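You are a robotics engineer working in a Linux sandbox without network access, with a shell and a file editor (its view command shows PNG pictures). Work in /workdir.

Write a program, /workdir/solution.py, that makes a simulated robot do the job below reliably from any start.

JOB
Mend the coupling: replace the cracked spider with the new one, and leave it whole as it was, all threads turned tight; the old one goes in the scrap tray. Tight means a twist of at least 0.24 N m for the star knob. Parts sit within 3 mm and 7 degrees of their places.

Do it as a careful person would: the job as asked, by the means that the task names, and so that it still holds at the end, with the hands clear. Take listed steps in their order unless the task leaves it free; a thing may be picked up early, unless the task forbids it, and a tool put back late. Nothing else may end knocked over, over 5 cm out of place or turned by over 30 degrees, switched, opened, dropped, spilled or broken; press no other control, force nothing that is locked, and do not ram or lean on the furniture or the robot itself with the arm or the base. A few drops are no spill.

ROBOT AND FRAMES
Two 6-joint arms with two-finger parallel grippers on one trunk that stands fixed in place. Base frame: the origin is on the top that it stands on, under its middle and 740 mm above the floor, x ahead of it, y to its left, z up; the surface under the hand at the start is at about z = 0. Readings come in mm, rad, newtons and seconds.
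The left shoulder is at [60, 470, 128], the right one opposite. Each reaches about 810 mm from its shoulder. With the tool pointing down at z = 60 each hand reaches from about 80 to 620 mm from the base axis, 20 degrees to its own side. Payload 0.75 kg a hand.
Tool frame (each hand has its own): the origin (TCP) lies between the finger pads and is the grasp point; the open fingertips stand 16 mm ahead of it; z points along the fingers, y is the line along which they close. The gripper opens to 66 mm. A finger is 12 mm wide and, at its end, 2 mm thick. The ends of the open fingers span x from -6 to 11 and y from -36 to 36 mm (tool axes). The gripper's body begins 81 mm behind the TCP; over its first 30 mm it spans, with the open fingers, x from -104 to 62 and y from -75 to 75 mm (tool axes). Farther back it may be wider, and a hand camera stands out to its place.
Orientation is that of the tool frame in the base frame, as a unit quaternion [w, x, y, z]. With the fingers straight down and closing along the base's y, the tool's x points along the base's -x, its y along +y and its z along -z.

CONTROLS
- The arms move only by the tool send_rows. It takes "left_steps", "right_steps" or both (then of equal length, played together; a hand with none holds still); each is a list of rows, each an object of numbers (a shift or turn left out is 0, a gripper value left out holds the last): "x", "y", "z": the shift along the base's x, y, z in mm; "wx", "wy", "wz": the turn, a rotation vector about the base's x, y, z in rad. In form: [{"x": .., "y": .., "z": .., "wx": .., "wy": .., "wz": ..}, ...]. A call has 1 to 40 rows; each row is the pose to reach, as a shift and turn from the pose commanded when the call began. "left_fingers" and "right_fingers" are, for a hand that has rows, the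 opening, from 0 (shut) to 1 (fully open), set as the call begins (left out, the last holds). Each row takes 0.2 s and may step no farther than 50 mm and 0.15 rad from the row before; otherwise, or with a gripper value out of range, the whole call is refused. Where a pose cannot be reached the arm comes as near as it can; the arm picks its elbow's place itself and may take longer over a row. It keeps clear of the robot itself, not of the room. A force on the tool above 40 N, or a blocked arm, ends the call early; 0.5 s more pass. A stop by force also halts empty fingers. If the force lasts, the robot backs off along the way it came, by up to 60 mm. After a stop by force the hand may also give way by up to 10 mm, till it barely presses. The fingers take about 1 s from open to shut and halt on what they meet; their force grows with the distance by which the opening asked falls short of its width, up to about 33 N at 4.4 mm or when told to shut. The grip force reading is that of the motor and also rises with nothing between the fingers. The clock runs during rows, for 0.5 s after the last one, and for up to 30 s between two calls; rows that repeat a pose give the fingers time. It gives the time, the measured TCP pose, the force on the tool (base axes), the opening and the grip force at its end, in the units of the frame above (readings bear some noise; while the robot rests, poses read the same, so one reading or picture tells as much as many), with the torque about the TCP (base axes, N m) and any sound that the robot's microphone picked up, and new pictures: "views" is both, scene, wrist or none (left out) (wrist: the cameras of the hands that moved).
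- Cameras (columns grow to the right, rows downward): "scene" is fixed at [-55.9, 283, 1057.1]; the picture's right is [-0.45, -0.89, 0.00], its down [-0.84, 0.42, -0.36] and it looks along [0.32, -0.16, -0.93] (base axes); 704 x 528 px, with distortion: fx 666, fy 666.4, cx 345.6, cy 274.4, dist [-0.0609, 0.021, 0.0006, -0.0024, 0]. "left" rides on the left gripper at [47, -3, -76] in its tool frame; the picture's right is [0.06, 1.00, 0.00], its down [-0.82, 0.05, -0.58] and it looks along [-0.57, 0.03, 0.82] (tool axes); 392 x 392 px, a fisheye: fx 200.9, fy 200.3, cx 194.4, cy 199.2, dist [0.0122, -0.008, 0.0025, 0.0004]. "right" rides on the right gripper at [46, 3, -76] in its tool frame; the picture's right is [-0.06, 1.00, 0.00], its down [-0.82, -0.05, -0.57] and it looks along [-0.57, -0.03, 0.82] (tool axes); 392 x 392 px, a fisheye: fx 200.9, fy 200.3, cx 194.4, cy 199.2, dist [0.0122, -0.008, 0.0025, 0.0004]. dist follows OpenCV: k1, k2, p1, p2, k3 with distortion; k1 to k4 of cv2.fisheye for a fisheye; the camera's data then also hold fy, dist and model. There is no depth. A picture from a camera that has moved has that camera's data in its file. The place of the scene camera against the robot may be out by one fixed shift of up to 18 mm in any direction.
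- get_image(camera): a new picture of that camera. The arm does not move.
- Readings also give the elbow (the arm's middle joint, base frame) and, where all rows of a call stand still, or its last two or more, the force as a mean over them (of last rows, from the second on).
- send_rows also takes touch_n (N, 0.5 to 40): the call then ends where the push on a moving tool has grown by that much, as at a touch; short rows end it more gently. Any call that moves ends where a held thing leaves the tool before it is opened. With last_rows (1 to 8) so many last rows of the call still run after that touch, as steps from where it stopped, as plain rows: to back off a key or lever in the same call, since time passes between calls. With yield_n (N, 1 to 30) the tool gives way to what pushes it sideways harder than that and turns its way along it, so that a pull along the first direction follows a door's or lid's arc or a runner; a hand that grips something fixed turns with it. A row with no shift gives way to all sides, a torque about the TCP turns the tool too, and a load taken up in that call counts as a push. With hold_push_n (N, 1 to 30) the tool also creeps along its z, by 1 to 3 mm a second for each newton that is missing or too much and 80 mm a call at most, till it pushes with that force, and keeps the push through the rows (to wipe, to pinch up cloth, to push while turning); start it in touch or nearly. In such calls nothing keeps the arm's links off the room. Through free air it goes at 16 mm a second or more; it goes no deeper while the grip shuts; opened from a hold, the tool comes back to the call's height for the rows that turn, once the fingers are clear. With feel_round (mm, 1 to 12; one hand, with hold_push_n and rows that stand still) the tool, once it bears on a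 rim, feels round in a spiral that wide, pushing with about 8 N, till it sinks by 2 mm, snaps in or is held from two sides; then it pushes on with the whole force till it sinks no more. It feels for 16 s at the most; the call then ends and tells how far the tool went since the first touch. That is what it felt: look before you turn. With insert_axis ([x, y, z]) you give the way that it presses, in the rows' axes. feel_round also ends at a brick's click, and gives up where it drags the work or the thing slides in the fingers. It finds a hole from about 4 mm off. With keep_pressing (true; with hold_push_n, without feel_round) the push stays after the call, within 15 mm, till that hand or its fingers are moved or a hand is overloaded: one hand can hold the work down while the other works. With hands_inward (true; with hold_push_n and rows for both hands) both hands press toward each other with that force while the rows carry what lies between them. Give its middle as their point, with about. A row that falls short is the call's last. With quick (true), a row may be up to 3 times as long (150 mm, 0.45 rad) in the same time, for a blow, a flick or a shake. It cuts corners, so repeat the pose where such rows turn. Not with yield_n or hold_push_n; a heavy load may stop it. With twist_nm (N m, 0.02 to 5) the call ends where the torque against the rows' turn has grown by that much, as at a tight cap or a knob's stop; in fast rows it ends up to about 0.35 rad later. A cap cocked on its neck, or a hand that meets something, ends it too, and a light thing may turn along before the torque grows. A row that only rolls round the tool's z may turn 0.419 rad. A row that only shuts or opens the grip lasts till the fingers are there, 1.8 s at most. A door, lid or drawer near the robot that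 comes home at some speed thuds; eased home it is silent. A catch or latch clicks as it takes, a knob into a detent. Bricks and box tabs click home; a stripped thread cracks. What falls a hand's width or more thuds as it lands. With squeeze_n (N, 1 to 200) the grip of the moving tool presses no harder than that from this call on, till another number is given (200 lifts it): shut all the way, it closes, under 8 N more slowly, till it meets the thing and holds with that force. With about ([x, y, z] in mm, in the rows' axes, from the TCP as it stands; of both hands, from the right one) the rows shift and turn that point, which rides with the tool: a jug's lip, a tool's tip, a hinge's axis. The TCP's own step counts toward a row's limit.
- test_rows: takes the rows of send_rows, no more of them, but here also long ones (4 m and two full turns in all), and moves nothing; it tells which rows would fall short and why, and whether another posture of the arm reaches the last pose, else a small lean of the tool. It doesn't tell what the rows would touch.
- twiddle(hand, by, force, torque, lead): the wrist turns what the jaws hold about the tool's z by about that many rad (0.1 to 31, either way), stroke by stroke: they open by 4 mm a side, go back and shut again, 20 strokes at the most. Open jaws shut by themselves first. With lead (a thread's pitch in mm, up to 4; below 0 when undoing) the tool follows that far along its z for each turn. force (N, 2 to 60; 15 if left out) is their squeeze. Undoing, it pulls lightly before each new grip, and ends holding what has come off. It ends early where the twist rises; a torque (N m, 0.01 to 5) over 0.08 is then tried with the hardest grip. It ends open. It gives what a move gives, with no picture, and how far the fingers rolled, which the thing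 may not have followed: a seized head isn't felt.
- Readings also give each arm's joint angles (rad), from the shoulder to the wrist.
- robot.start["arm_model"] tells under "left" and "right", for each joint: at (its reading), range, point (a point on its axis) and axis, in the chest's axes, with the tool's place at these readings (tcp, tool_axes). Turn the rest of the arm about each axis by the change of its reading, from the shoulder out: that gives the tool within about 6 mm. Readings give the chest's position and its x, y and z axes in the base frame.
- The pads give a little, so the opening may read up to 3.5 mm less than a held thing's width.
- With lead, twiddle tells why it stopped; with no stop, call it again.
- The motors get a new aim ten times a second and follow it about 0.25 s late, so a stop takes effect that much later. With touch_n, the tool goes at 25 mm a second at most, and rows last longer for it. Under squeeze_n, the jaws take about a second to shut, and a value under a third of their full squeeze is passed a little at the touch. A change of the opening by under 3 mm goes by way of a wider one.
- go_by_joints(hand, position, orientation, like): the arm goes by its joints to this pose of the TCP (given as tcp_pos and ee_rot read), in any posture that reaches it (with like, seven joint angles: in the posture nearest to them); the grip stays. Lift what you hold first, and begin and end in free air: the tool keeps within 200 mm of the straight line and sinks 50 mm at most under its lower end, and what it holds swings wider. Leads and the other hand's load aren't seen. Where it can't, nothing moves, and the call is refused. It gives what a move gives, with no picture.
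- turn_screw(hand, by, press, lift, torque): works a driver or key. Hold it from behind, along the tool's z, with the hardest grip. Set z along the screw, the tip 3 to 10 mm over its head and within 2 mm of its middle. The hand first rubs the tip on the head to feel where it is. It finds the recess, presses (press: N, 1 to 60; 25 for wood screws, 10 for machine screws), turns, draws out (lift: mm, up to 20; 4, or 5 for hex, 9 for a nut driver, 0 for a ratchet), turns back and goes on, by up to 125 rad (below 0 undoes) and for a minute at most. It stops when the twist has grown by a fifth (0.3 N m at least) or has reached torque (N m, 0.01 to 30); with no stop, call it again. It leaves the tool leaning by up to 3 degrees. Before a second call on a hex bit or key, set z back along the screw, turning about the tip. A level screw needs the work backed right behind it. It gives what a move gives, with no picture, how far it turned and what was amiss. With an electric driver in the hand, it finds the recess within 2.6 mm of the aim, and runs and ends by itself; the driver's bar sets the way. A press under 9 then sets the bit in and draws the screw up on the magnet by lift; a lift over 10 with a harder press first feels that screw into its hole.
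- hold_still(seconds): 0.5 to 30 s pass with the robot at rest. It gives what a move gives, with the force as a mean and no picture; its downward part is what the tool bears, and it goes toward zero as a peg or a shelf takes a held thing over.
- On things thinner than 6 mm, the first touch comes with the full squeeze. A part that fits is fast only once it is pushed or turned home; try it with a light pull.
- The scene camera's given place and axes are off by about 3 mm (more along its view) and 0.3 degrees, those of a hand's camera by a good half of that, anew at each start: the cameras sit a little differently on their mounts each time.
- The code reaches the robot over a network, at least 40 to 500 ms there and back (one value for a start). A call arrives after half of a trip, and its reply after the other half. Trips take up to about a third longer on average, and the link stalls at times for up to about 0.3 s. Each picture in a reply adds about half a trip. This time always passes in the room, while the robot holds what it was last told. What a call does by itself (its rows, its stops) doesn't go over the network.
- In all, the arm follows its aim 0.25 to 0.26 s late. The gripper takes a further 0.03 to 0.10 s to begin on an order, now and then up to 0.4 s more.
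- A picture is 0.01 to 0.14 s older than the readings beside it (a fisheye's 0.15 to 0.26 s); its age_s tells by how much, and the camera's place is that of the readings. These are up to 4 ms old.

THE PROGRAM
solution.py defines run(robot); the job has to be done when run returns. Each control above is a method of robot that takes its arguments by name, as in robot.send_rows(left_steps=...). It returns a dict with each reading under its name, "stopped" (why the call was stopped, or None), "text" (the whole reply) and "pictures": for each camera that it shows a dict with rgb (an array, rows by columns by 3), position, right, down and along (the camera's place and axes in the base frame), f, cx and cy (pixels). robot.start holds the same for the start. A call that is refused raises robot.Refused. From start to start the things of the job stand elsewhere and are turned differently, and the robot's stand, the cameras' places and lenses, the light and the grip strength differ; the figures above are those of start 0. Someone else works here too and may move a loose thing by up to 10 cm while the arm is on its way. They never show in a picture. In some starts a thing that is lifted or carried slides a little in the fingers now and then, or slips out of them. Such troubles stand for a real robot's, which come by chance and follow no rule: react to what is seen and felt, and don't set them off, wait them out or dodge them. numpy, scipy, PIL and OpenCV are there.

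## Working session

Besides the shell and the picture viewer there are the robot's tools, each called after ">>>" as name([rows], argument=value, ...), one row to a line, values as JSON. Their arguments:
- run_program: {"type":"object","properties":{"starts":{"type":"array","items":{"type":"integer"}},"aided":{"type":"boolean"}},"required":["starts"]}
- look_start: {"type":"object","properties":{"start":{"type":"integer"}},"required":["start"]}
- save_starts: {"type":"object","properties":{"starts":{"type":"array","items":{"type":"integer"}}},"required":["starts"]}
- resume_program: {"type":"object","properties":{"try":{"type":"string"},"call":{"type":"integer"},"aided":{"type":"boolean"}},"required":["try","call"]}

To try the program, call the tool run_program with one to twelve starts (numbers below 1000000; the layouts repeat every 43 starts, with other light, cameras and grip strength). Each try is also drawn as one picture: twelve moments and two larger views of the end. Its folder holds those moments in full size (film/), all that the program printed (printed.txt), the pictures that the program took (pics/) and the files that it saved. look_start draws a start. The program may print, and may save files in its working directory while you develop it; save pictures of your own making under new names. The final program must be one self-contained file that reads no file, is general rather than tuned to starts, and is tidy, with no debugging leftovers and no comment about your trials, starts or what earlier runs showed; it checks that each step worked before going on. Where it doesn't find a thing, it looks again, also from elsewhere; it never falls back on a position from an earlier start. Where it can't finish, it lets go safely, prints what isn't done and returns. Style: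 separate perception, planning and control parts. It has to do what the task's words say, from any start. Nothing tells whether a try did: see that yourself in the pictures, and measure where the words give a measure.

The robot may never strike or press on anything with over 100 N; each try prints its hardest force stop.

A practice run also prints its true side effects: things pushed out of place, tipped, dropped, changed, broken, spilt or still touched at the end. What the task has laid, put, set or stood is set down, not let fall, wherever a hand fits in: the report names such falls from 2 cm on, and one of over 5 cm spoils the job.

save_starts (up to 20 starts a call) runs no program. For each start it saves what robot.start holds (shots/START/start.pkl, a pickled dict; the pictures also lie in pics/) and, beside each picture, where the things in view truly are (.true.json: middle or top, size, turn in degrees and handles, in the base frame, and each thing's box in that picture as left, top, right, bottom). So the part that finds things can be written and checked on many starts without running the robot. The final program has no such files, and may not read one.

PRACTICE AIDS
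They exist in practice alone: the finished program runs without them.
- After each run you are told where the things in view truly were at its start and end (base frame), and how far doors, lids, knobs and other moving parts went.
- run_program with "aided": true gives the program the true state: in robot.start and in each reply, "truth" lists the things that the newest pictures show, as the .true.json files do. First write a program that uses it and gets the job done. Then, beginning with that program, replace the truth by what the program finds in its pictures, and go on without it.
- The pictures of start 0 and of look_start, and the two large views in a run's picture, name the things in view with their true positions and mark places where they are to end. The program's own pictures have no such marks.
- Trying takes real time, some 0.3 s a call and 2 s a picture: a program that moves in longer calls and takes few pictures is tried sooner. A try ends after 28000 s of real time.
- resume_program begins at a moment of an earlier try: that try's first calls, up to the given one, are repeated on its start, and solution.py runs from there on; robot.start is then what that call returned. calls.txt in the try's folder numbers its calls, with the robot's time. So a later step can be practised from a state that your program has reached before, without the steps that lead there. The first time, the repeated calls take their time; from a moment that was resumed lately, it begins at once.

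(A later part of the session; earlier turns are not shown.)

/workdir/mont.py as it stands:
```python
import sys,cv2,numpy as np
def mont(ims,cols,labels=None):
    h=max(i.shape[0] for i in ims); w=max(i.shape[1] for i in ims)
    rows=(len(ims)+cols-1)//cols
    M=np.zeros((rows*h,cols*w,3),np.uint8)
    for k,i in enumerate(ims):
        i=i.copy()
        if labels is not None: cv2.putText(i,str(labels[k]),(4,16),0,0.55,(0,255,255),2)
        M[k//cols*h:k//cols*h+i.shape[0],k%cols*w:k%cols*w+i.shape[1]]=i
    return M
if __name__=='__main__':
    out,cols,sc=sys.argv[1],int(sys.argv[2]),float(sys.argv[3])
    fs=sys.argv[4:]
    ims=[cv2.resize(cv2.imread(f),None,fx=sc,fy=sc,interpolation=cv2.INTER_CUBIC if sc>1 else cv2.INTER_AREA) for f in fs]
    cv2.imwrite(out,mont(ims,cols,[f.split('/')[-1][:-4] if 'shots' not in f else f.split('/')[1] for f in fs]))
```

```bash
cd /workdir && cat src/d_hand.py src/f_arm.py devhook.py dev.py build.py
```

```text
# ======================================================================================
# Perception, part 2: the hand in its own camera's picture.
# ======================================================================================

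# One finger in the tool frame, y counted from half the opening: two silhouette lines and two blocks that hold it.
FINGER_LINES = [np.array([(5.5, -0.1, 16.4), (-1.8, 0.05, 15.6)]),
                np.array([(-2.5, 0.2, 13.3), (-7.6, 1.7, -0.7), (-13.0, 3.1, -15.8), (-18.5, 4.7, -30.4)]),
                np.array([(8.9, 3.7, 12.7), (10.7, 6.9, 4.4), (12.8, 12.2, -6.9), (14.4, 16.2, -15.3)])]
FINGER_BLOCKS = [np.array([(7.3, 0, 16.3), (-2.4, 0, 16.3), (7.5, 2, 16), (18, 23, -31), (20, 4.5, -31),
                           (-18.5, 4.6, -30), (-28, 7, -52), (-28, 30, -52), (23, 29, -50)]),
                 np.array(list(itertools.product((-30, 0, 16, 30.5), (5, 15, 26), (-50, -60, -72))))]


def finger_points(points, sign, width):
    return (points + [0, width / 2, 0]) * [1, sign, 1]


def hide_hand(view, tool, width):
    for sign, block in itertools.product((-1, 1), FINGER_BLOCKS):
        view.hide(apply(tool, finger_points(block, sign, width)))
    view.open[int(view.middle[1] + 0.7 * view.focal[1]):] = False


def finger_edges(view, sign, width):
    """Points along one finger's silhouette, their pixels, and the direction into the finger at each."""
    points, tangents, inward = [], [], []
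    for corners, side in zip(FINGER_LINES, (1, 1, -1)):
        corners = finger_points(corners, sign, width)
        run = np.diff(corners, axis=0)
        points.append((corners[:-1, None] + run[:, None] * np.linspace(0.06, 0.94, 8)[:, None]).reshape(-1, 3))
        tangents.append(np.repeat(unit(run), 8, 0))
        inward += [side * sign] * 8 * len(run)
    pixels, across = Outline(np.vstack(points), np.vstack(tangents), None, None).in_picture(view, np.eye(4))
    return np.vstack(points), pixels, across * np.array(inward)[:, None]


def true_mount(shots, mount):
    """The camera's pose in the tool frame, corrected by pictures (view, opening) of the fingers against the mat."""
    into_finger = unit(np.array([0.6, 0.8, -0.3]))

    def measure(shift):
        for (view, width), sign in itertools.product(shots, (-1, 1)):
            view.pose = shifted(mount, shift)
            points, pixels, across = finger_edges(view, sign, width)
            yield view, pixels, across, -np.einsum("ni,nij->nj", across, pixel_jacobian(view, points, np.zeros(3))[..., :3])

    shifts = np.array(list(itertools.product(np.arange(-5, 5.1, 0.5), np.arange(-5, 5.1, 0.5), np.arange(-5, 5.1, 2.5))))
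    score, offsets = -0.01 * norm(shifts) ** 2, np.arange(-25, 25.1, 0.5)
    for view, pixels, across, J in measure(np.zeros(3)):
        level = tones(view.colours(pixels[:, None] + across[:, None] * offsets[:, None])) @ into_finger
        change = np.clip(np.roll(level, -3, 1) - np.roll(level, 3, 1), -0.1, 0.25)
        score += np.take_along_axis(change, np.clip(np.rint(2 * J @ shifts.T).astype(int) + 50, 4, 96), 1).sum(0)
    shift = shifts[score.argmax()]
    for _ in range(3):
        found = [(J, *find_edges(view, pixels, across, np.tile(into_finger, (len(J), 1)), 2))
                 for view, pixels, across, J in measure(shift)]
        J, offset, weight = (np.concatenate(column) for column in zip(*found))
        weight = weight / (1 + offset ** 2) ** 2
        shift = shift + np.linalg.solve((J.T * weight) @ J + 0.3 * np.eye(3), (J.T * weight) @ offset - 0.3 * shift)
    return shifted(mount, shift), np.mean(weight > 0.15)


# ======================================================================================
# Control: one arm, its kinematics, what its readings are out by, and its motions.
# ======================================================================================

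FINGERS_DOWN = np.diag([-1.0, 1.0, -1.0])
FULL_OPENING = 66.0
ROW_SHIFT, ROW_TURN = 36.0, 0.14
FRICTION = np.array([4.0, 12.5, 9.0, 8.0, 4.0, 4.5]) / 1000   # how far each joint trails its command


class Failure(Exception):
    """A step could not be done."""


def tool_pose(position, yaw, lean=0.0):
    """Fingers down, the camera looking toward `yaw`; `lean` swings the tips that way about the closing line."""
    return pose(position, turn(UP * yaw) @ turn([0, -lean, 0]) @ FINGERS_DOWN)


def tool_yaw(T):
    return np.arctan2(-T[0, 1], T[1, 1])


class Kinematics:
    def __init__(self, model, chest):
        moving = [k for k, axis in enumerate(model["axis"]) if norm(np.array(axis)) > 0.5]
        self.moving, self.rest = moving, np.array(model["at"])[moving]
        self.limits = np.array(model["range"])[moving]
        self.points = apply(chest, np.array(model["point"])[moving])
        self.axes = unit(np.array(model["axis"])[moving]) @ chest[:3, :3].T
        self.tool = chest @ pose(model["tcp"], Rotation.from_matrix(np.array(model["tool_axes"]).T).as_matrix())
        self.shoulder, elbow, wrist = self.points[[1, 2, 4]]
        self.span = norm(elbow - self.shoulder) + norm(wrist - elbow)
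        self.hand_length = norm(self.tool[:3, 3] - wrist)

    def forward(self, joints):
        """The tool's pose and the Jacobian of its nudge."""
        T, points, axes = np.eye(4), [], []
        for point, axis, angle in zip(self.points, self.axes, joints - self.rest):
            points.append(apply(T, point))
            axes.append(T[:3, :3] @ axis)
            rotation = turn(axis * angle)
            T = T @ pose(point - rotation @ point, rotation)
        T = T @ self.tool
        return T, np.vstack([np.cross(axes, T[:3, 3] - np.array(points)).T, np.array(axes).T])

    def solve(self, T, joints):
        """The joint angles for a pose, in the posture that `joints` is in."""
        joints, scale = joints.copy(), np.array([1, 1, 1, 200, 200, 200])
        for _ in range(40):
            now, J = self.forward(joints)
            miss, J = difference(T, now) * scale, J * scale[:, None]
            step = np.linalg.solve(J.T @ J + 4 * np.eye(6), J.T @ miss)
            joints += step * min(1, 0.4 / max(np.abs(step).max(), 1e-9))
            if norm(miss) < 0.02:
                break
        return joints

    def azimuth(self, position):
        return np.arctan2(position[1] - self.shoulder[1], position[0] - self.shoulder[0])

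    def roll(self, T):
        """The wrist's turn from its middle position."""
        return wrap(tool_yaw(T) - self.azimuth(T[:3, 3]))

    def spare_reach(self, T):
        return self.span - norm(T[:3, 3] - self.hand_length * T[:3, 2] - self.shoulder)


class Calibration:
    """Learns, from fixes against the fixture, how far the tool truly is from where it is read."""

    SPREAD = np.r_[[1.3 * DEG] * 6, [0.5 * DEG] * 12, 6, 6, 2, 1, 1, 1]
    LOCAL = np.array([0.6, 0.6, 0.8, 0.1 * DEG, 0.1 * DEG, 0.1 * DEG])
    NOISE = np.array([0.15, 0.15, 0.25, 0.06 * DEG, 0.06 * DEG, 0.06 * DEG])

    def __init__(self, kinematics):
        self.kinematics, self.fixes = kinematics, []
        self.gain = np.zeros((0, 0))

    def _features(self, joints):
        T, J = self.kinematics.forward(joints)
        shifts = np.vstack([np.c_[np.eye(3), T[:3, :3]], np.zeros((3, 6))])
        return np.c_[J, J * np.sin(joints), J * np.cos(joints), shifts] * self.SPREAD

    def _kernel(self, a, b):
        (joints_a, features_a), (joints_b, features_b) = a[:2], b[:2]
        nearness = np.exp(-0.5 * np.sum(((joints_a - joints_b) / [0.2, 0.25, 0.3, 0.3, 0.4, 0.7]) ** 2))
        return features_a @ features_b.T + nearness * np.diag(self.LOCAL ** 2)

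    def add(self, joints, error, information):
        noise = np.linalg.inv(information + np.diag(1 / np.square([30, 30, 30, 0.3, 0.3, 0.3])))
        self.fixes = self.fixes[-39:] + [(joints, self._features(joints), error, 4 * noise + np.diag(self.NOISE ** 2))]
        covariance = np.block([[self._kernel(a, b) + (a[3] if a is b else 0) for b in self.fixes] for a in self.fixes])
        self.gain = np.linalg.inv(covariance)

    def predict(self, joints):
        """The tool's expected error, as a nudge, and the covariance of that."""
        here = (joints, self._features(joints))
        if not self.fixes:
            return np.zeros(6), self._kernel(here, here)
        link = np.hstack([self._kernel(here, fix) for fix in self.fixes])
        errors = np.concatenate([fix[2] for fix in self.fixes])
        return link @ self.gain @ errors, self._kernel(here, here) - link @ self.gain @ link.T


def line(start, end, shift=ROW_SHIFT, angle=ROW_TURN):
    step = difference(end, start)
    count = max(1, int(np.ceil(max(norm(step[:3]) / shift, norm(step[3:]) / angle) - 1e-6)))
    return [nudged(start, step * (k + 1) / count) for k in range(count)]


class Arm:
    """Goals are true poses of the tool; `command` and `reading` are in the robot's own, slightly wrong, terms."""

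    def __init__(self, robot, side):
        start = robot.start
        self.robot, self.side = robot, side
        self.kinematics = Kinematics(start["arm_model"][side], pose(start["chest position"], np.array(start["chest axes"]).T))
        self.calibration = Calibration(self.kinematics)
        self.read(start)
        self.command, self.sag = tool_pose(self.reading[:3, 3], tool_yaw(self.reading)), np.zeros(6)
        self.mount = inverse(self.reading) @ View(start["pictures"][side]).pose
        self.stated_mount = self.mount

    def read(self, reply):
        w, x, y, z = reply[self.side + "_ee_rot"]
        self.reading = pose(reply[self.side + "_tcp_pos"], Rotation.from_quat([x, y, z, w]).as_matrix())
        self.joints = np.array(reply[self.side + "_joint angles"])[self.kinematics.moving]
        self.width = reply[self.side + "_width"]
        self.force = np.array(reply[self.side + "_wrist_force"])
        self.reply = reply

    @property
    def tool(self):
        return nudged(self.reading, self.calibration.predict(self.joints)[0])

    def play(self, poses, opening=None, **options):
        """Send commanded poses as rows. Returns why the call was stopped, or None."""
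        if opening is not None:
            options[self.side + "_fingers"] = float(np.clip(opening / FULL_OPENING, 0, 1))
        for first in range(0, len(poses), 40):
            chunk, lag = poses[first:first + 40], difference(self.command, self.reading)
            rows = [dict(zip(("x", "y", "z", "wx", "wy", "wz"), map(float, difference(T, self.command)))) for T in chunk]
            views = options.get("views", "none") if first + 40 >= len(poses) else "none"
            self.read(self.robot.send_rows(**{self.side + "_steps": rows, **options, "views": views}))
            self.command = chunk[-1]
            if self.reply["stopped"]:
                self.command = nudged(self.reading, lag)
                return self.reply["stopped"]
        return None

    def joints_for(self, goal):
        """The joint readings at which the tool is truly at goal."""
        joints = self.kinematics.solve(goal, self.joints)
        return self.kinematics.solve(nudged(goal, -self.calibration.predict(joints)[0]), joints)

    def command_for(self, joints):
        return self.kinematics.forward(joints + self.sag)[0]

    def settle(self, goal, tolerance=0.5, tries=4, rise=8.0):
        """Come down on goal from a little above. Each joint arrives from the side from which a further
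        descent will drive it, so its friction always lags alike and can be aimed off."""
        joints = self.joints_for(goal)
        J = self.kinematics.forward(joints)[1]
        sinking = np.linalg.solve(J, [0, 0, -1, 0, 0, 0])
        sense = np.where(np.abs(sinking) > 2e-4, np.sign(sinking), 1.0)
        sense[3] = -sense[0] * np.sign(J[:3, 0] @ J[:3, 3])
        run_up = sense * np.maximum(np.abs(sinking) * rise, 2.4 * FRICTION)
        for _ in range(tries):
            aim = joints + sense * FRICTION
            rows = [self.command_for(aim - run_up * share) for share in (1, 1, 0.55, 0.25, 0.08, 0, 0)]
            if self.play(line(self.command, rows[0]) + rows[1:]):
                raise Failure(f"the {self.side} arm met something")
            miss = difference(goal, self.tool)
            TRACE('settle', miss[:3], miss[3:] / DEG, self.sag * 1000)
            if norm(miss[:2]) < tolerance and abs(miss[2]) < 3 and norm(miss[3:]) < 0.7 * DEG:
                return
            self.sag += np.clip(np.linalg.solve(J, miss), -0.03, 0.03) * 0.85

    def go(self, goal, **options):
        return self.play(line(self.command, self.command_for(self.joints_for(goal))), **options)

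    def move(self, shift, step=ROW_SHIFT, hold=0, **options):
        rows = line(self.command, shifted(self.command, shift), step)
        return self.play(rows + rows[-1:] * hold, **options)

    def picture(self):
        """A picture from the hand's camera at rest, posed as well as the calibration allows."""
        self.play([self.command], views="wrist")
        view = View(self.reply["pictures"][self.side])
        self.reading = pose(self.reading[:3, 3], view.pose[:3, :3] @ self.stated_mount[:3, :3].T)
        view.pose = self.tool @ self.mount
        hide_hand(view, self.tool, self.width)
        return view

    def roll(self, angle, rise=0.0, opening=None, wait=0, **options):
        """Turn the wrist alone, anticlockwise seen from above, after `wait` rows for the fingers."""
        count = int(np.ceil(abs(angle) / 0.41))
        shares = [0] * wait + [(k + 1) / count for k in range(count)]
        return self.play([self.command @ upright((0, 0, -rise * s), -angle * s) for s in shares], opening, **options)

import pickle,time
np.set_printoptions(precision=2,suppress=True,linewidth=200)
OUT=open('trace.txt','w',buffering=1)
def TRACE(*a): print(f'[{len(LOG)}]',*[round(x,2) if isinstance(x,float) else x for x in a],file=OUT)
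LOG=[]
class Spy:
    def __init__(s,robot): s.r=robot; s.start=robot.start; s.Refused=robot.Refused; s.f=open('log.pkl','wb'); pickle.dump(robot.start,s.f)
    def __getattr__(s,n):
        def call(**k):
            r=getattr(s.r,n)(**k); LOG.append(n); pickle.dump((n,k,r),s.f); s.f.flush()
            if r.get('stopped') or n not in('send_rows','get_image') or 'sound' in r.get('text','') or 'heard' in r.get('text',''):
                TRACE(n,{a:b for a,b in k.items() if 'steps' not in a},' | '.join(l for l in r['text'].split('\n') if not l.startswith(('left_','right_','chest','left j','right j'))))
            return r
        return call
import pickle,sys,glob,json,time,os
for _f in sorted(glob.glob('/workdir/src/*.py')): exec(compile(open(_f).read(),_f,'exec'))
np.set_printoptions(precision=2,suppress=True,linewidth=200)
from mont import mont
def draw(view,bodies,sc=3,others=(),edges=True):
    im=cv2.resize(view.rgb[...,::-1].astype(np.uint8),None,fx=sc,fy=sc,interpolation=cv2.INTER_CUBIC)
    m=cv2.resize(view.open.astype(np.uint8),None,fx=sc,fy=sc,interpolation=cv2.INTER_NEAREST)
    cs,_=cv2.findContours(m,cv2.RETR_LIST,cv2.CHAIN_APPROX_NONE); cv2.drawContours(im,cs,-1,(255,0,255),1)
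    for b in bodies:
        o=outline_of(view,b,[x for x in list(bodies)+list(others) if x is not b])
        if len(o.points)==0: continue
        px,ac=o.in_picture(view,b.pose); off,w=find_edges(view,px,ac,o.steps,2)
        for p,f,ww in zip(px,off,w):
            c=(0,255,0) if ww>0.3 and abs(f)<1 else (0,0,255)
            q=np.rint((p+0.5)*sc-0.5).astype(int); im[max(q[1],0):q[1]+2,max(q[0],0):q[0]+2]=c
    return im
def loadpic(path):
    p=json.load(open(path[:-4]+'.json')); p['rgb']=cv2.imread(path)[...,::-1]; return p
def loadlog(d):
    f=open(glob.glob(f'/workdir/runs/{d}*')[0]+'/log.pkl','rb'); out=[]
    try:
        while True: out.append(pickle.load(f))
    except (EOFError,pickle.UnpicklingError): pass
    return out
def TRACE(*a): print(*[round(x,2) if isinstance(x,float) else x for x in a])
import glob,sys
parts=[open(f).read() for f in sorted(glob.glob('/workdir/src/*.py'))]
if len(sys.argv)>1: parts+= [open('/workdir/devhook.py').read()]+[open(a).read() for a in sys.argv[1:] if a!='-']
open('/workdir/solution.py','w').write(''.join(parts))
```

```bash
cd /workdir && cat exp_common.py exp3.py; cat runs/009_start21/trace.txt | head -150
```

```text
def knob_outline(rc=13.5,rl=4.5,core=13.5):
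    a=np.arange(72)*2*np.pi/72
    d=wrap(a,np.pi/3); disc=rl**2-(rc*np.sin(d))**2
    r=np.maximum(core,np.where(disc>0,rc*np.cos(d)+np.sqrt(np.abs(disc)),0))
    return heading(a).T*r[:,None]
FIX=[Prism(BLUE,rounded_box(210,120,2),0,10),Prism(BLUE,rounded_box(90,76,6),10,55,trust=0),Prism(STEEL,circle(26),55,113,trust=0),Prism(STEEL,circle(8),113,151,trust=0),Prism(ORANGE,rounded_box(186,36,18,9),125,137,[circle(11)]),Prism(BRASS,circle(11),125,137)]
for s in (-1,1):
    FIX+=[Prism(STEEL,circle(8,(75*s,0)),10,125,trust=0),Prism(BLACK,knob_outline()+(75*s,0),146,158),Prism(BLACK,circle(9,(75*s,0)),137,146)]
def fix(a,F,search=0):
    v=a.picture(); b=Body(FIX,F)
    f=fit_body(v,b,[15,15,15,.1,.1,.1],search=search,reaches=(8,6,4,3,2,2))
    true=F@inverse(f.pose)@a.tool; d=difference(true,a.tool)
    A=np.eye(6); r=true[:3,3]-F[:3,3]; A[:3,3:]=np.cross(np.eye(3),r)   # fixture nudge from tool nudge
    A[:3,3:]=-np.cross(np.eye(3),r).T*1.0
    TRACE('fix',d[:3],d[3:]/DEG,f.count,f.support)
    if f.count>60: a.calibration.add(a.joints,difference(true,a.reading),A.T@f.information@A)
    return v
def tr(a,name):
    for t in a.reply.get('truth',[]):
        if t['name']==name and 'centre' in t: TRACE('   truth',name,t['centre'],t['yaw'],t['tilt'],t['foot_top_z'],{k:v for k,v in t.items() if k not in('name','centre','yaw','tilt','foot_top_z','size','box')})
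def run(robot):
    robot=Spy(robot); s0=robot.start
    fx=np.array([t['centre'] for t in s0['truth'] if t['name']=='bearing bridge'][0],float); fx[2]=0; F=upright(fx,90*DEG)
    side='left' if fx[1]>=0 else 'right'; other='right' if side=='left' else 'left'; sg=1 if side=='left' else -1
    a,o=Arm(robot,side),Arm(robot,other)
    o.play(line(o.command,tool_pose([280,-350*sg,300],0)))
    a.go(tool_pose(fx+[-80,sg*150,220],-sg*.9)); v=a.picture()
    a.mount,q=true_mount([(View(a.reply['pictures'][side]),a.width)],a.stated_mount); TRACE('mount',q,(a.mount-a.stated_mount)[:3,3])
    fix(a,F,25)
    def rollto(r):
        d=r-a.kinematics.roll(a.command); 
        if abs(d)>.05: a.roll(d)
    def park(p,z,name):
        az=a.kinematics.azimuth(p); rollto(0); a.go(tool_pose([p[0],p[1],max(a.tool[2,3],200)],az)); a.go(tool_pose([p[0],p[1],z+30],az)); a.settle(tool_pose([p[0],p[1],z+6],az),1.5,2); a.picture(); tr(a,name)
        for i in range(3): a.move(-UP*3.5); TRACE('   set',a.tool[:3,3],a.force)
        a.play([a.command]*4,66); a.move(UP*60); a.picture(); tr(a,name); a.move(UP*(200-a.tool[2,3]))
    for n,s in enumerate((sg,-sg)):
        K=fx+[0,s*75,0]; az=a.kinematics.azimuth(K)
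        a.go(tool_pose(K+[0,0,205],az)); fix(a,F) if n==0 else None
        r0=wrap(90*DEG-az+135*DEG,60*DEG)-135*DEG; rollto(r0); yaw=az+r0
        G=tool_pose(K+[0,0,163],yaw)
        a.settle(shifted(G,UP*25),1,2); fix(a,F) if n==0 else None; a.settle(G,.6,3); TRACE('at',difference(a.tool,G),a.joints)
        stroke=160*DEG-r0
        for i in range(16):
            a.roll(stroke,rise=1.25*stroke/2/np.pi,opening=0,wait=5 if i==0 else 3); TRACE('stroke',i,a.tool[:3,3],a.width,a.force,a.reply[side+'_torque'],a.joints[-1])
            if i>=4:
                z=a.tool[2,3]; a.move(UP*15,hold=1); rose=a.tool[2,3]-z; TRACE('   pull',rose,a.force,a.width)
                if rose>4.5: break
                a.move(-UP*15)
            if i%2==0 and n==0: a.picture(); tr(a,'star knob')
            stroke=300*DEG; a.roll(-stroke,opening=46,wait=2)
        a.move(UP*25); a.picture(); tr(a,'star knob'); a.play([a.command],views='scene')
        park([130+60*n,sg*(200+0*n)],26,'star knob')
    yaw=-sg*90*DEG
    def pick(p,z,yaw,name):
        G=tool_pose([p[0],p[1],z],yaw); a.go(shifted(G,UP*(200-z))); a.picture(); a.go(shifted(G,UP*40)); a.settle(shifted(G,UP*30),1,2); a.picture(); a.settle(G,.6,3); a.picture()
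        a.play([a.command]*6,0); TRACE('grip',name,a.width,a.reply[side+'_gripper_force'],a.force); a.picture(); tr(a,name)
        for i in range(4): a.move(UP*10,4); TRACE('  lift',a.tool[:3,3],a.force,a.width)
        a.picture(); tr(a,name); a.play([a.command],views='scene'); a.move(UP*(205-a.tool[2,3])); a.picture(); tr(a,name)
    def tour(z):
        for p,yaw in (((-90,sg*30),0),((-60,sg*110),-sg*.9),((0,sg*130),-sg*1.57),((0,sg*20),-sg*1.57),((-10,0),-sg*.5)):
            a.go(tool_pose([fx[0]+p[0],fx[1]+p[1],z],yaw)); a.picture()
        a.play([a.command],views='scene')
    pick(fx,143,yaw,'bearing bridge'); park([260,sg*330],18,'bearing bridge'); tour(190)
    pick(fx,116,-sg*60*DEG,'upper hub'); park([110,sg*120],39,'upper hub'); tour(185)
    pick(fx,94,-sg*60*DEG,'cracked spider'); park([345,sg*180],19,'cracked spider'); tour(185)
    for p,yaw in (((150,sg*190),-sg*1.2),((150,sg*190),-sg*2.4),((180,sg*170),0)):
        a.go(tool_pose([p[0],p[1],130],yaw)); a.picture()
    a.move(UP*100); a.play([a.command],views='scene')
[3] mount 0.88 [ 0.16  0.9  -0.72]
[4] fix [-1.04 -1.29  1.92] [0.06 0.92 1.25] 230 0.86
[6] fix [ 1.47  0.02 -2.19] [0.07 0.03 0.14] 314 0.85
[8] settle [0.4  3.25 3.24] [ 1.62 -0.37  0.18] [0. 0. 0. 0. 0. 0.]
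[9] settle [-0.7  -0.05  0.32] [0.08 0.05 0.19] [ -0.74  -8.14   1.46   6.4  -17.18  -3.91]
[10] fix [ 0.65 -0.52  0.13] [-0.81 -0.55  0.37] 231 0.73
[11] settle [-0.35 -0.24  1.14] [ 0.18  0.07 -0.04] [ -0.74  -8.14   1.46   6.4  -17.18  -3.91]
[11] at [ 0.35  0.24 -1.14 -0.   -0.    0.  ] [ 1.09  0.13  1.63 -0.01  1.38  2.68]
[12] stroke 0 [ 245.41 -125.27  162.6 ] 30.7 [-0.1 -2.8  2.9] [0.21, -0.06, -0.05] -2.75
[13]    truth star knob [245.0, 25.0, 148.0] -90.0 0 [137.0, 158.0] {}
[13]    truth star knob [245.0, -125.0, 149.0] -139.0 0 [138.0, 159.0] {}
[15] stroke 1 [ 245.   -125.68  160.59] 30.8 [-0.5 -1.8 -0.7] [0.27, -0.16, -0.04] -2.75
[17] stroke 2 [ 244.6  -125.88  160.79] 30.6 [ 0.7 -0.6 -2.8] [0.31, -0.13, -0.06] -2.74
[18]    truth star knob [245.0, 25.0, 148.0] -90.0 0 [137.0, 158.0] {}
[18]    truth star knob [245.0, -125.0, 151.0] 100.0 0 [140.0, 161.0] {}
[20] stroke 3 [ 244.8  -125.77  161.99] 30.7 [-0.2 -2.2 -0.5] [0.26, -0.19, -0.04] -2.75
[22] stroke 4 [ 244.6  -125.87  162.59] 31.0 [-1.8 -4.1 -0.4] [0.27, -0.15, -0.05] -2.75
[23]    pull 0.29 [  0.1  -3.  -24.5] 30.6
[25]    truth star knob [245.0, 25.0, 148.0] -90.0 0 [137.0, 158.0] {}
[25]    truth star knob [245.0, -125.0, 153.0] -21.0 0 [142.0, 163.0] {}
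[27] stroke 5 [ 244.5  -125.87  160.49] 31.0 [0.9 0.6 0.2] [0.07, -0.51, -0.03] -2.75
[28]    pull 0.29 [ -0.7  -2.2 -26.4] 30.7
[31] stroke 6 [ 244.6  -126.17  161.29] 31.1 [0.8 1.  0. ] [0.07, -0.42, 0.0] -2.75
[32]    pull 0.3 [  0.1  -0.7 -28.6] 30.6
[34]    truth star knob [245.0, 25.0, 148.0] -90.0 0 [137.0, 158.0] {}
[34]    truth star knob [245.0, -125.0, 155.0] -141.0 0 [144.0, 165.0] {}
[36] stroke 7 [ 243.6  -125.57  162.5 ] 29.8 [-1.9 -4.  -0.5] [0.17, -0.16, -0.01] -2.76
[37]    pull 11.04 [-0.3 -0.2 -4.1] 29.8
[39]    truth star knob [245.0, 25.0, 148.0] -90.0 0 [137.0, 158.0] {}
[39]    truth star knob [245.0, -122.0, 194.0] 160.0 4 [182.0, 206.0] {}
[44] settle [ 0.8   1.92 -1.14] [-0.28 -0.15 -0.14] [ -0.74  -8.14   1.46   6.4  -17.18  -3.91]
[45] settle [0.5  0.02 0.29] [-0.2  -0.24  0.34] [  0.62   1.28  -5.92   2.15 -15.76   2.27]
[46]    truth star knob [245.0, 25.0, 148.0] -90.0 0 [137.0, 158.0] {}
[46]    truth star knob [130.0, -201.0, 27.0] 13.0 3 [15.0, 38.0] {}
[47]    set [ 129.32 -199.94   27.47] [1.1 1.1 3.2]
[48]    set [ 129.43 -199.65   24.44] [1.2 0.4 3.7]
[49]    set [ 129.35 -199.76   21.02] [0.9 0.1 3.6]
[52]    truth star knob [245.0, 25.0, 148.0] -90.0 0 [137.0, 158.0] {}
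[52]    truth star knob [125.0, -200.0, 11.0] 13.0 0 [0.0, 21.0] {}
[56] settle [-0.34 -2.87 10.57] [ 1.24 -0.1   0.4 ] [  0.62   1.28  -5.92   2.15 -15.76   2.27]
[57] settle [-1.16 -0.72  2.02] [ 0.1   0.08 -0.25] [ -2.35 -24.22  14.05   7.35 -25.61  -5.39]
[58] settle [0.95 1.5  1.11] [ 0.03 -0.02  0.14] [ -1.59 -29.4   17.56   8.97 -24.93  -0.6 ]
[59] settle [-0.05 -1.57 -3.85] [-0.38  0.39  0.13] [ -2.16 -20.69  -1.07   8.88 -15.48  -3.3 ]
[60] settle [-0.75  0.32  2.03] [ 0.1  -0.1   0.13] [ -4.31 -21.96  12.12  12.49 -20.19  -6.86]
[60] at [ 0.75 -0.32 -2.03 -0.    0.   -0.  ] [ 1.22  0.66  0.79 -0.01  1.68  2.81]
[61] stroke 0 [244.36  23.89 162.19] 30.5 [ 1.8  4.3 -0.1] [-0.04, 0.19, -0.02] -2.76
[63] stroke 1 [243.66  23.49 163.89] 30.7 [ -2.5  -9.9 -10.7] [0.23, 0.0, -0.03] -2.76
[65] stroke 2 [243.66  23.49 167.39] 30.4 [3.  6.5 2.2] [0.07, 0.16, -0.04] -2.76
[67] stroke 3 [243.96  23.19 168.2 ] 30.5 [ 0.4 -0.1 -3.7] [0.14, 0.11, -0.04] -2.76
[69] stroke 4 [244.26  23.59 170.69] 30.4 [ -3.8 -13.3  -9.4] [0.37, 0.25, -0.02] -2.76
[70]    pull 0.25 [ -6.  -17.  -23.2] 30.9
[73] stroke 5 [243.96  23.59 169.99] 30.9 [-0.6 -1.5 -1.3] [0.06, 0.14, -0.09] -2.76
[74]    pull 0.25 [ -6.1 -17.2 -23.9] 31.0
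[77] stroke 6 [243.66  22.99 169.39] 30.9 [ -3.1 -10.1 -11.1] [0.22, 0.07, -0.01] -2.76
[78]    pull 0.23 [ -6.8 -20.9 -31.2] 30.9
[81] stroke 7 [244.87  23.89 177.38] 30.8 [3.8 8.3 3.8] [-0.18, 0.11, 0.0] -2.76
[82]    pull 19.26 [ -4.7 -15.7  -6. ] 30.8
[84]    truth star knob [245.0, 26.0, 206.0] 165.0 1 [195.0, 217.0] {}
[84]    truth star knob [125.0, -200.0, 11.0] 13.0 0 [0.0, 21.0] {}
[89] settle [ -4.58  -7.54 -16.17] [-3.49  1.69  0.23] [ -2.7  -22.84   7.9   11.69 -17.04  -7.35]
[90] settle [ -4.27  -8.16 -16.47] [-3.35  1.24  0.32] [-0.52  2.66 10.5  12.52 -5.77 -9.15]
[91]    truth star knob [196.0, -190.0, 31.0] 0.0 3 [19.0, 43.0] {}
[91]    truth star knob [125.0, -200.0, 11.0] 13.0 0 [0.0, 21.0] {}
[92]    set [ 194.78 -190.45   47.56] [-2.9 -7.6 35.6]
[93] send_rows {'views': 'none'} clock: 216.4 | stops so far: 1, the hardest at 40 N | stopped in row 1 (right hand): the force on the tool passed its limit at 40 N (the readings are from after the stop); the commanded pose is now the measured one
[93]    set [ 195.9  -188.97   46.43] [ 0.5  1.1 -0.6]
[94]    set [ 196.1  -188.47   46.43] [-0.4 -1.6  3.6]
[97]    truth star knob [196.0, -209.0, 16.0] -7.0 90 [0.0, 32.0] {}
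[97]    truth star knob [125.0, -200.0, 11.0] 13.0 0 [0.0, 21.0] {}
[102] settle [ -6.78 -15.71  -2.89] [-2.42 -2.19  0.31] [ 3.6  28.16 18.24  6.38 -1.33 -5.86]
[103] settle [ -2.15 -11.92  -2.29] [-1.99 -0.66 -0.  ] [ 22.68   2.66  43.74 -19.12 -10.44  11.03]
[105] settle [-0.98 -1.23 -6.17] [-1.24  0.05 -0.27] [ 26.56 -17.03  69.24 -39.94  -4.35  15.95]
[106] settle [ 1.44  0.08 -4.15] [-0.43  0.37 -0.27] [ 30.2   -6.65  70.85 -46.67   0.99  24.56]
[107] settle [-0.26 -0.31 -1.41] [0.07 0.37 0.05] [ 26.73   2.78  68.09 -44.13   2.3   24.73]
[109] grip bearing bridge 35.5 32.7 [-1.3 -3.5  2.6]
[110]    truth bearing bridge [245.0, -50.0, 131.0] -90.0 0 [125.0, 137.0] {}
[111]   lift [243.85 -50.09 146.83] [-3.6 -7.2 -6. ] 35.5
[112]   lift [243.95 -49.98 155.05] [-2.2 -7.  -5.9] 35.5
[113]   lift [244.24 -49.97 164.27] [-3.  -6.8 -5.1] 35.5
[114]   lift [243.94 -49.87 173.59] [-3.3 -6.2 -5.7] 35.5
[115]    truth bearing bridge [245.0, -50.0, 162.0] -90.0 1 [154.0, 169.0] {}
[118]    truth bearing bridge [245.0, -50.0, 194.0] -90.0 1 [187.0, 201.0] {}
[122] settle [ 14.93   1.49 -14.84] [ 0.54  2.19 -1.84] [ 26.73   2.78  68.09 -44.13   2.3   24.73]
[123] settle [  3.63  -3.52 -15.01] [-1.16  2.64 -0.17] [  1.23  28.28  42.59 -18.63 -23.2   -0.77]
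[124]    truth bearing bridge [256.0, -326.0, 28.0] -144.0 14 [0.0, 56.0] {}
[125]    set [ 256.47 -325.99   38.5 ] [-3.8 -3.5 25. ]
[126]    set [ 256.87 -325.2    37.18] [-8.9 -6.5 30.7]
[127]    set [ 257.88 -324.24   33.04] [-3.1 -1.7 24.4]
[130]    truth bearing bridge [256.0, -323.0, 26.0] -144.0 15 [-2.0, 54.0] {}
[146] settle [-20.23  -9.34  12.85] [-1.48  1.42  0.6 ] [-23.44  53.78  28.43  -6.09 -32.05 -26.27]
[147] settle [-5.07 -6.86  8.17] [-0.36  0.6  -0.08] [ -0.61  28.28  46.12   4.56  -6.55 -14.25]
[149] settle [-0.48  1.77  0.98] [ 0.23  0.27 -0.04] [  0.29   5.86  57.33  10.69  13.2  -13.16]
[150] settle [ 0.42 -0.84 -1.74] [-0.31 -0.16  0.11] [  0.22   8.31  50.58  15.89  16.01 -13.8 ]
[151] settle [ 0.42  0.36 -0.74] [-0.16 -0.21  0.11] [  0.66   9.97  53.05  11.68  15.19 -14.  ]
[153] grip upper hub 50.9 33.0 [-1.4 -3.9  0.8]
[154]    truth upper hub [245.0, -50.0, 114.0] -90.0 0 [77.0, 151.0] {}
[155]   lift [243.67 -50.45 119.94] [-1.1 -0.9 -4.8] 50.9
[156]   lift [243.77 -50.54 125.06] [ 0.8  1.8 -8.6] 50.9
[157]   lift [243.66 -51.22 133.38] [-1.  -1.1 -6.1] 50.9
[158]   lift [243.36 -52.01 140.1 ] [ 0.2  0.4 -6.2] 50.9
[159]    truth upper hub [244.0, -52.0, 138.0] -89.0 2 [100.0, 176.0] {}
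[162]    truth upper hub [247.0, -50.0, 202.0] -89.0 2 [164.0, 240.0] {}
[166] settle [-4.86 10.34 -9.48] [-0.32 -0.85  0.08] [  0.66   9.97  53.05  11.68  15.19 -14.  ]
[167] settle [-0.97  1.42 -4.14] [-0.86  0.35 -0.4 ] [23.07 35.47 28.95 -4.5   2.88 11.5 ]
[168]    truth upper hub [113.0, -121.0, 46.0] -67.0 1 [9.0, 84.0] {}
[169]    set [ 110.88 -121.53   46.32] [0.4 0.3 1.4]
[170]    set [ 110.89 -121.14   43.2 ] [0.5 0.7 1.7]
[171]    set [ 111.   -120.85   39.97] [-0.6 -0.4  5.8]
[174]    truth upper hub [113.0, -120.0, 37.0] -67.0 0 [0.0, 74.0] {}
[190] settle [  3.38 -12.07   8.79] [0.02 0.68 0.1 ] [23.93 52.56 18.65 -0.34  9.45 15.88]
[191] settle [ 0.74 -1.93  5.7 ] [ 0.71 -0.12  0.2 ] [ 5.19 27.06 41.79  9.34 20.91 -6.48]
[193] settle [-0.38  2.83 -0.54] [ 0.04  0.16 -0.01] [  1.35  12.21  48.51  12.06  18.61 -13.81]
[194] settle [ 0.42 -1.08 -3.36] [-0.46 -0.11 -0.02] [  3.02  19.76  38.04  14.65  21.97 -12.74]
[195] settle [ 1.63  0.64 -0.62] [ 0.15  0.22 -0.01] [  3.36  23.94  41.3   10.19  20.11 -10.82]
[197] grip cracked spider 51.7 32.7 [-0.2  0.4  4.3]
[198]    truth cracked spider [245.0, -50.0, 89.0] -90.0 11 [75.0, 103.0] {}
[199]   lift [243.06 -51.54  96.32] [-1.7 -5.8 -5.4] 51.7
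[200]   lift [242.45 -51.91 102.75] [-1.3 -2.7 -4. ] 51.7
[201]   lift [242.24 -52.4  108.47] [ 0.3  0.4 -4.6] 51.7
[202]   lift [242.84 -51.27 117.79] [-0.2  1.9 -5.4] 51.7
[203]    truth cracked spider [244.0, -51.0, 113.0] -89.0 9 [100.0, 126.0] {}
[206]    truth cracked spider [246.0, -47.0, 203.0] -89.0 10 [189.0, 216.0] {}
[210] settle [ 8.5   0.29 -4.4 ] [-0.57 -0.79  0.33] [ -0.63  27.44  37.53  14.31  19.6  -15.81]
[211] settle [ 1.81  0.34 -0.82] [-0.04  0.05 -0.29] [ -5.99  47.31  20.33  -2.78  14.84 -16.52]
[212]    truth cracked spider [344.0, -180.0, 21.0] -104.0 12 [6.0, 35.0] {}
[213]    set [ 342.39 -180.46   22.4 ] [1.  0.7 2.8]
[214]    set [ 342.99 -180.18   18.26] [0.3 0.1 2.2]
[215]    set [ 343.19 -180.08   17.46] [0.6 1.  9.9]
[218]    truth cracked spider [344.0, -179.0, 8.0] -105.0 0 [0.0, 16.0] {}
```

```bash
cd /workdir && ls runs/009_start21/pics | grep png | tr '\n' ' '; cat mont.py; cat runs/009_start21/calls.txt | head -20
```

```text
000_left.png 000_right.png 000_scene.png 003_right.png 005_right.png 007_right.png 012_right.png 017_right.png 024_right.png 034_right.png 046_right.png 053_right.png 054_scene.png 061_right.png 068_right.png 110_right.png 111_scene.png 117_right.png 124_right.png 127_right.png 132_right.png 136_right.png 139_right.png 144_right.png 145_scene.png 147_right.png 153_right.png 160_right.png 163_right.png 165_right.png 168_right.png 170_right.png 172_right.png 173_scene.png 175_right.png 179_right.png 184_right.png 186_right.png 191_right.png 192_scene.png 194_right.png 200_right.png 207_right.png 210_right.png 212_right.png 214_right.png 216_right.png 219_right.png 220_scene.png 222_right.png 226_right.png 230_right.png 232_right.png 238_right.png 239_scene.png 241_right.png 247_right.png 253_right.png 257_right.png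 259_right.png 261_right.png 263_right.png 265_right.png 266_scene.png 268_right.png 270_right.png 272_right.png 274_scene.png import sys,cv2,numpy as np
def mont(ims,cols,labels=None):
    h=max(i.shape[0] for i in ims); w=max(i.shape[1] for i in ims)
    rows=(len(ims)+cols-1)//cols
    M=np.zeros((rows*h,cols*w,3),np.uint8)
    for k,i in enumerate(ims):
        i=i.copy()
        if labels is not None: cv2.putText(i,str(labels[k]),(4,16),0,0.55,(0,255,255),2)
        M[k//cols*h:k//cols*h+i.shape[0],k%cols*w:k%cols*w+i.shape[1]]=i
    return M
if __name__=='__main__':
    out,cols,sc=sys.argv[1],int(sys.argv[2]),float(sys.argv[3])
    fs=sys.argv[4:]
    ims=[cv2.resize(cv2.imread(f),None,fx=sc,fy=sc,interpolation=cv2.INTER_CUBIC if sc>1 else cv2.INTER_AREA) for f in fs]
    cv2.imwrite(out,mont(ims,cols,[f.split('/')[-1][:-4] if 'shots' not in f else f.split('/')[1] for f in fs]))
1 2.4 s send_rows
2 4.4 s send_rows
3 5.3 s send_rows
4 6.3 s send_rows
5 8.0 s send_rows
6 9.0 s send_rows
7 11.2 s send_rows
8 13.3 s send_rows
9 15.4 s send_rows
10 16.3 s send_rows
11 18.6 s send_rows
12 23.5 s send_rows
13 24.3 s send_rows
14 29.3 s send_rows
15 33.5 s send_rows
16 37.4 s send_rows
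17 41.7 s send_rows
18 42.6 s send_rows
19 46.6 s send_rows
20 50.8 s send_rows
```

View /workdir/runs/009_start21/film.png

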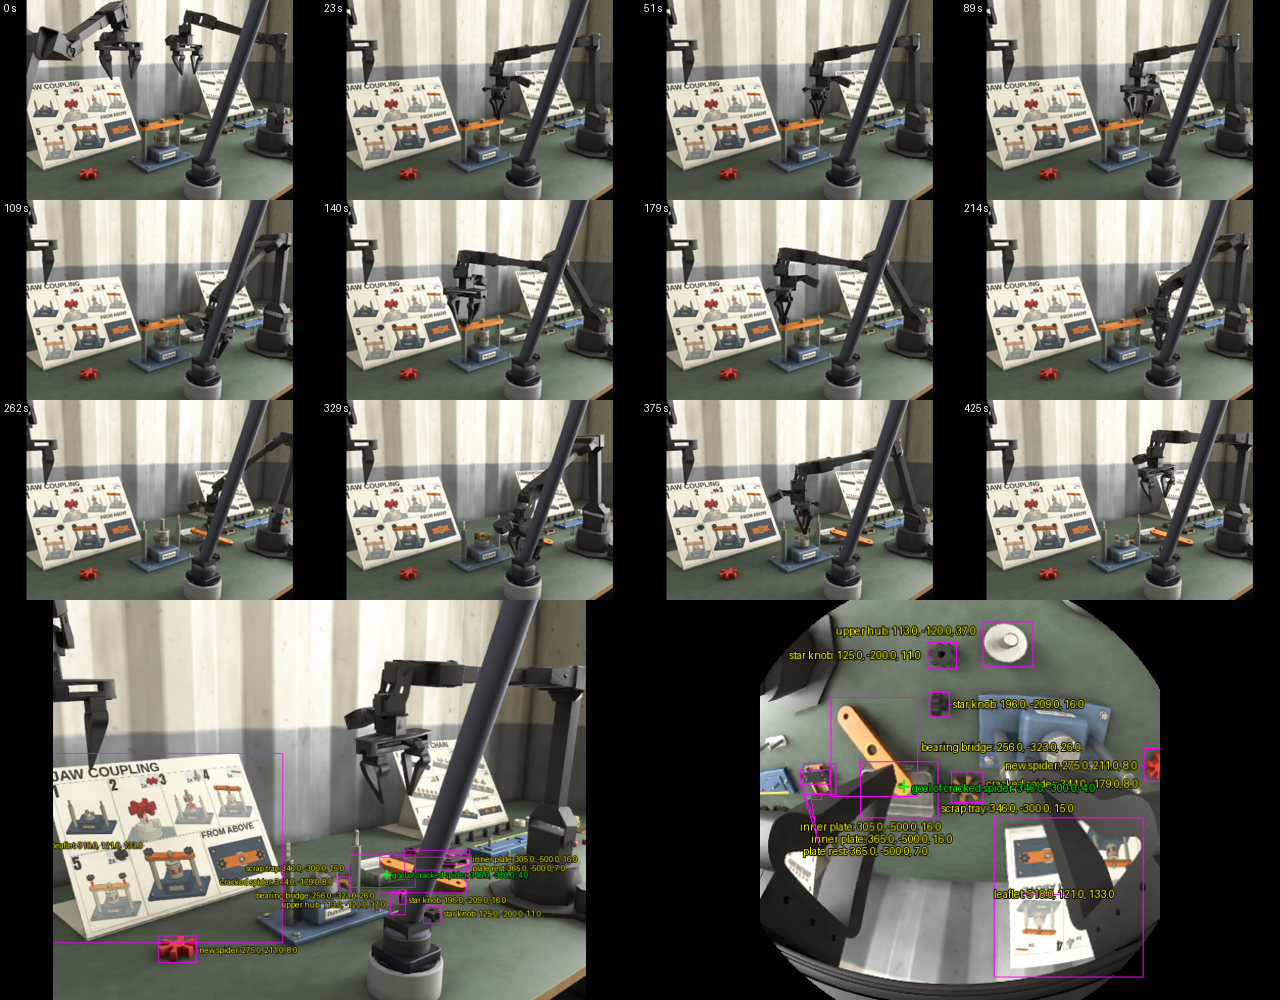

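```bash
cd /workdir/runs/009_start21/pics && python3 /workdir/mont.py /workdir/v/m1.png 4 1 012_right.png 046_right.png 053_right.png 061_right.png 110_right.png 117_right.png 124_right.png 127_right.png 132_right.png 136_right.png 139_right.png 144_right.png && python3 /workdir/mont.py /workdir/v/m2.png 4 1 160_right.png 163_right.png 165_right.png 168_right.png 170_right.png 172_right.png 175_right.png 179_right.png 184_right.png 186_right.png 191_right.png 194_right.png && python3 /workdir/mont.py /workdir/v/m3.png 4 1 200_right.png 207_right.png 210_right.png 212_right.png 214_right.png 216_right.png 219_right.png 222_right.png 226_right.png 230_right.png 232_right.png 238_right.png && python3 /workdir/mont.py /workdir/v/m4.png 4 1 241_right.png 247_right.png 253_right.png 257_right.png 259_right.png 261_right.png 263_right.png 265_right.png 268_right.png 270_right.png 272_right.png
```

```text
(no output)
```

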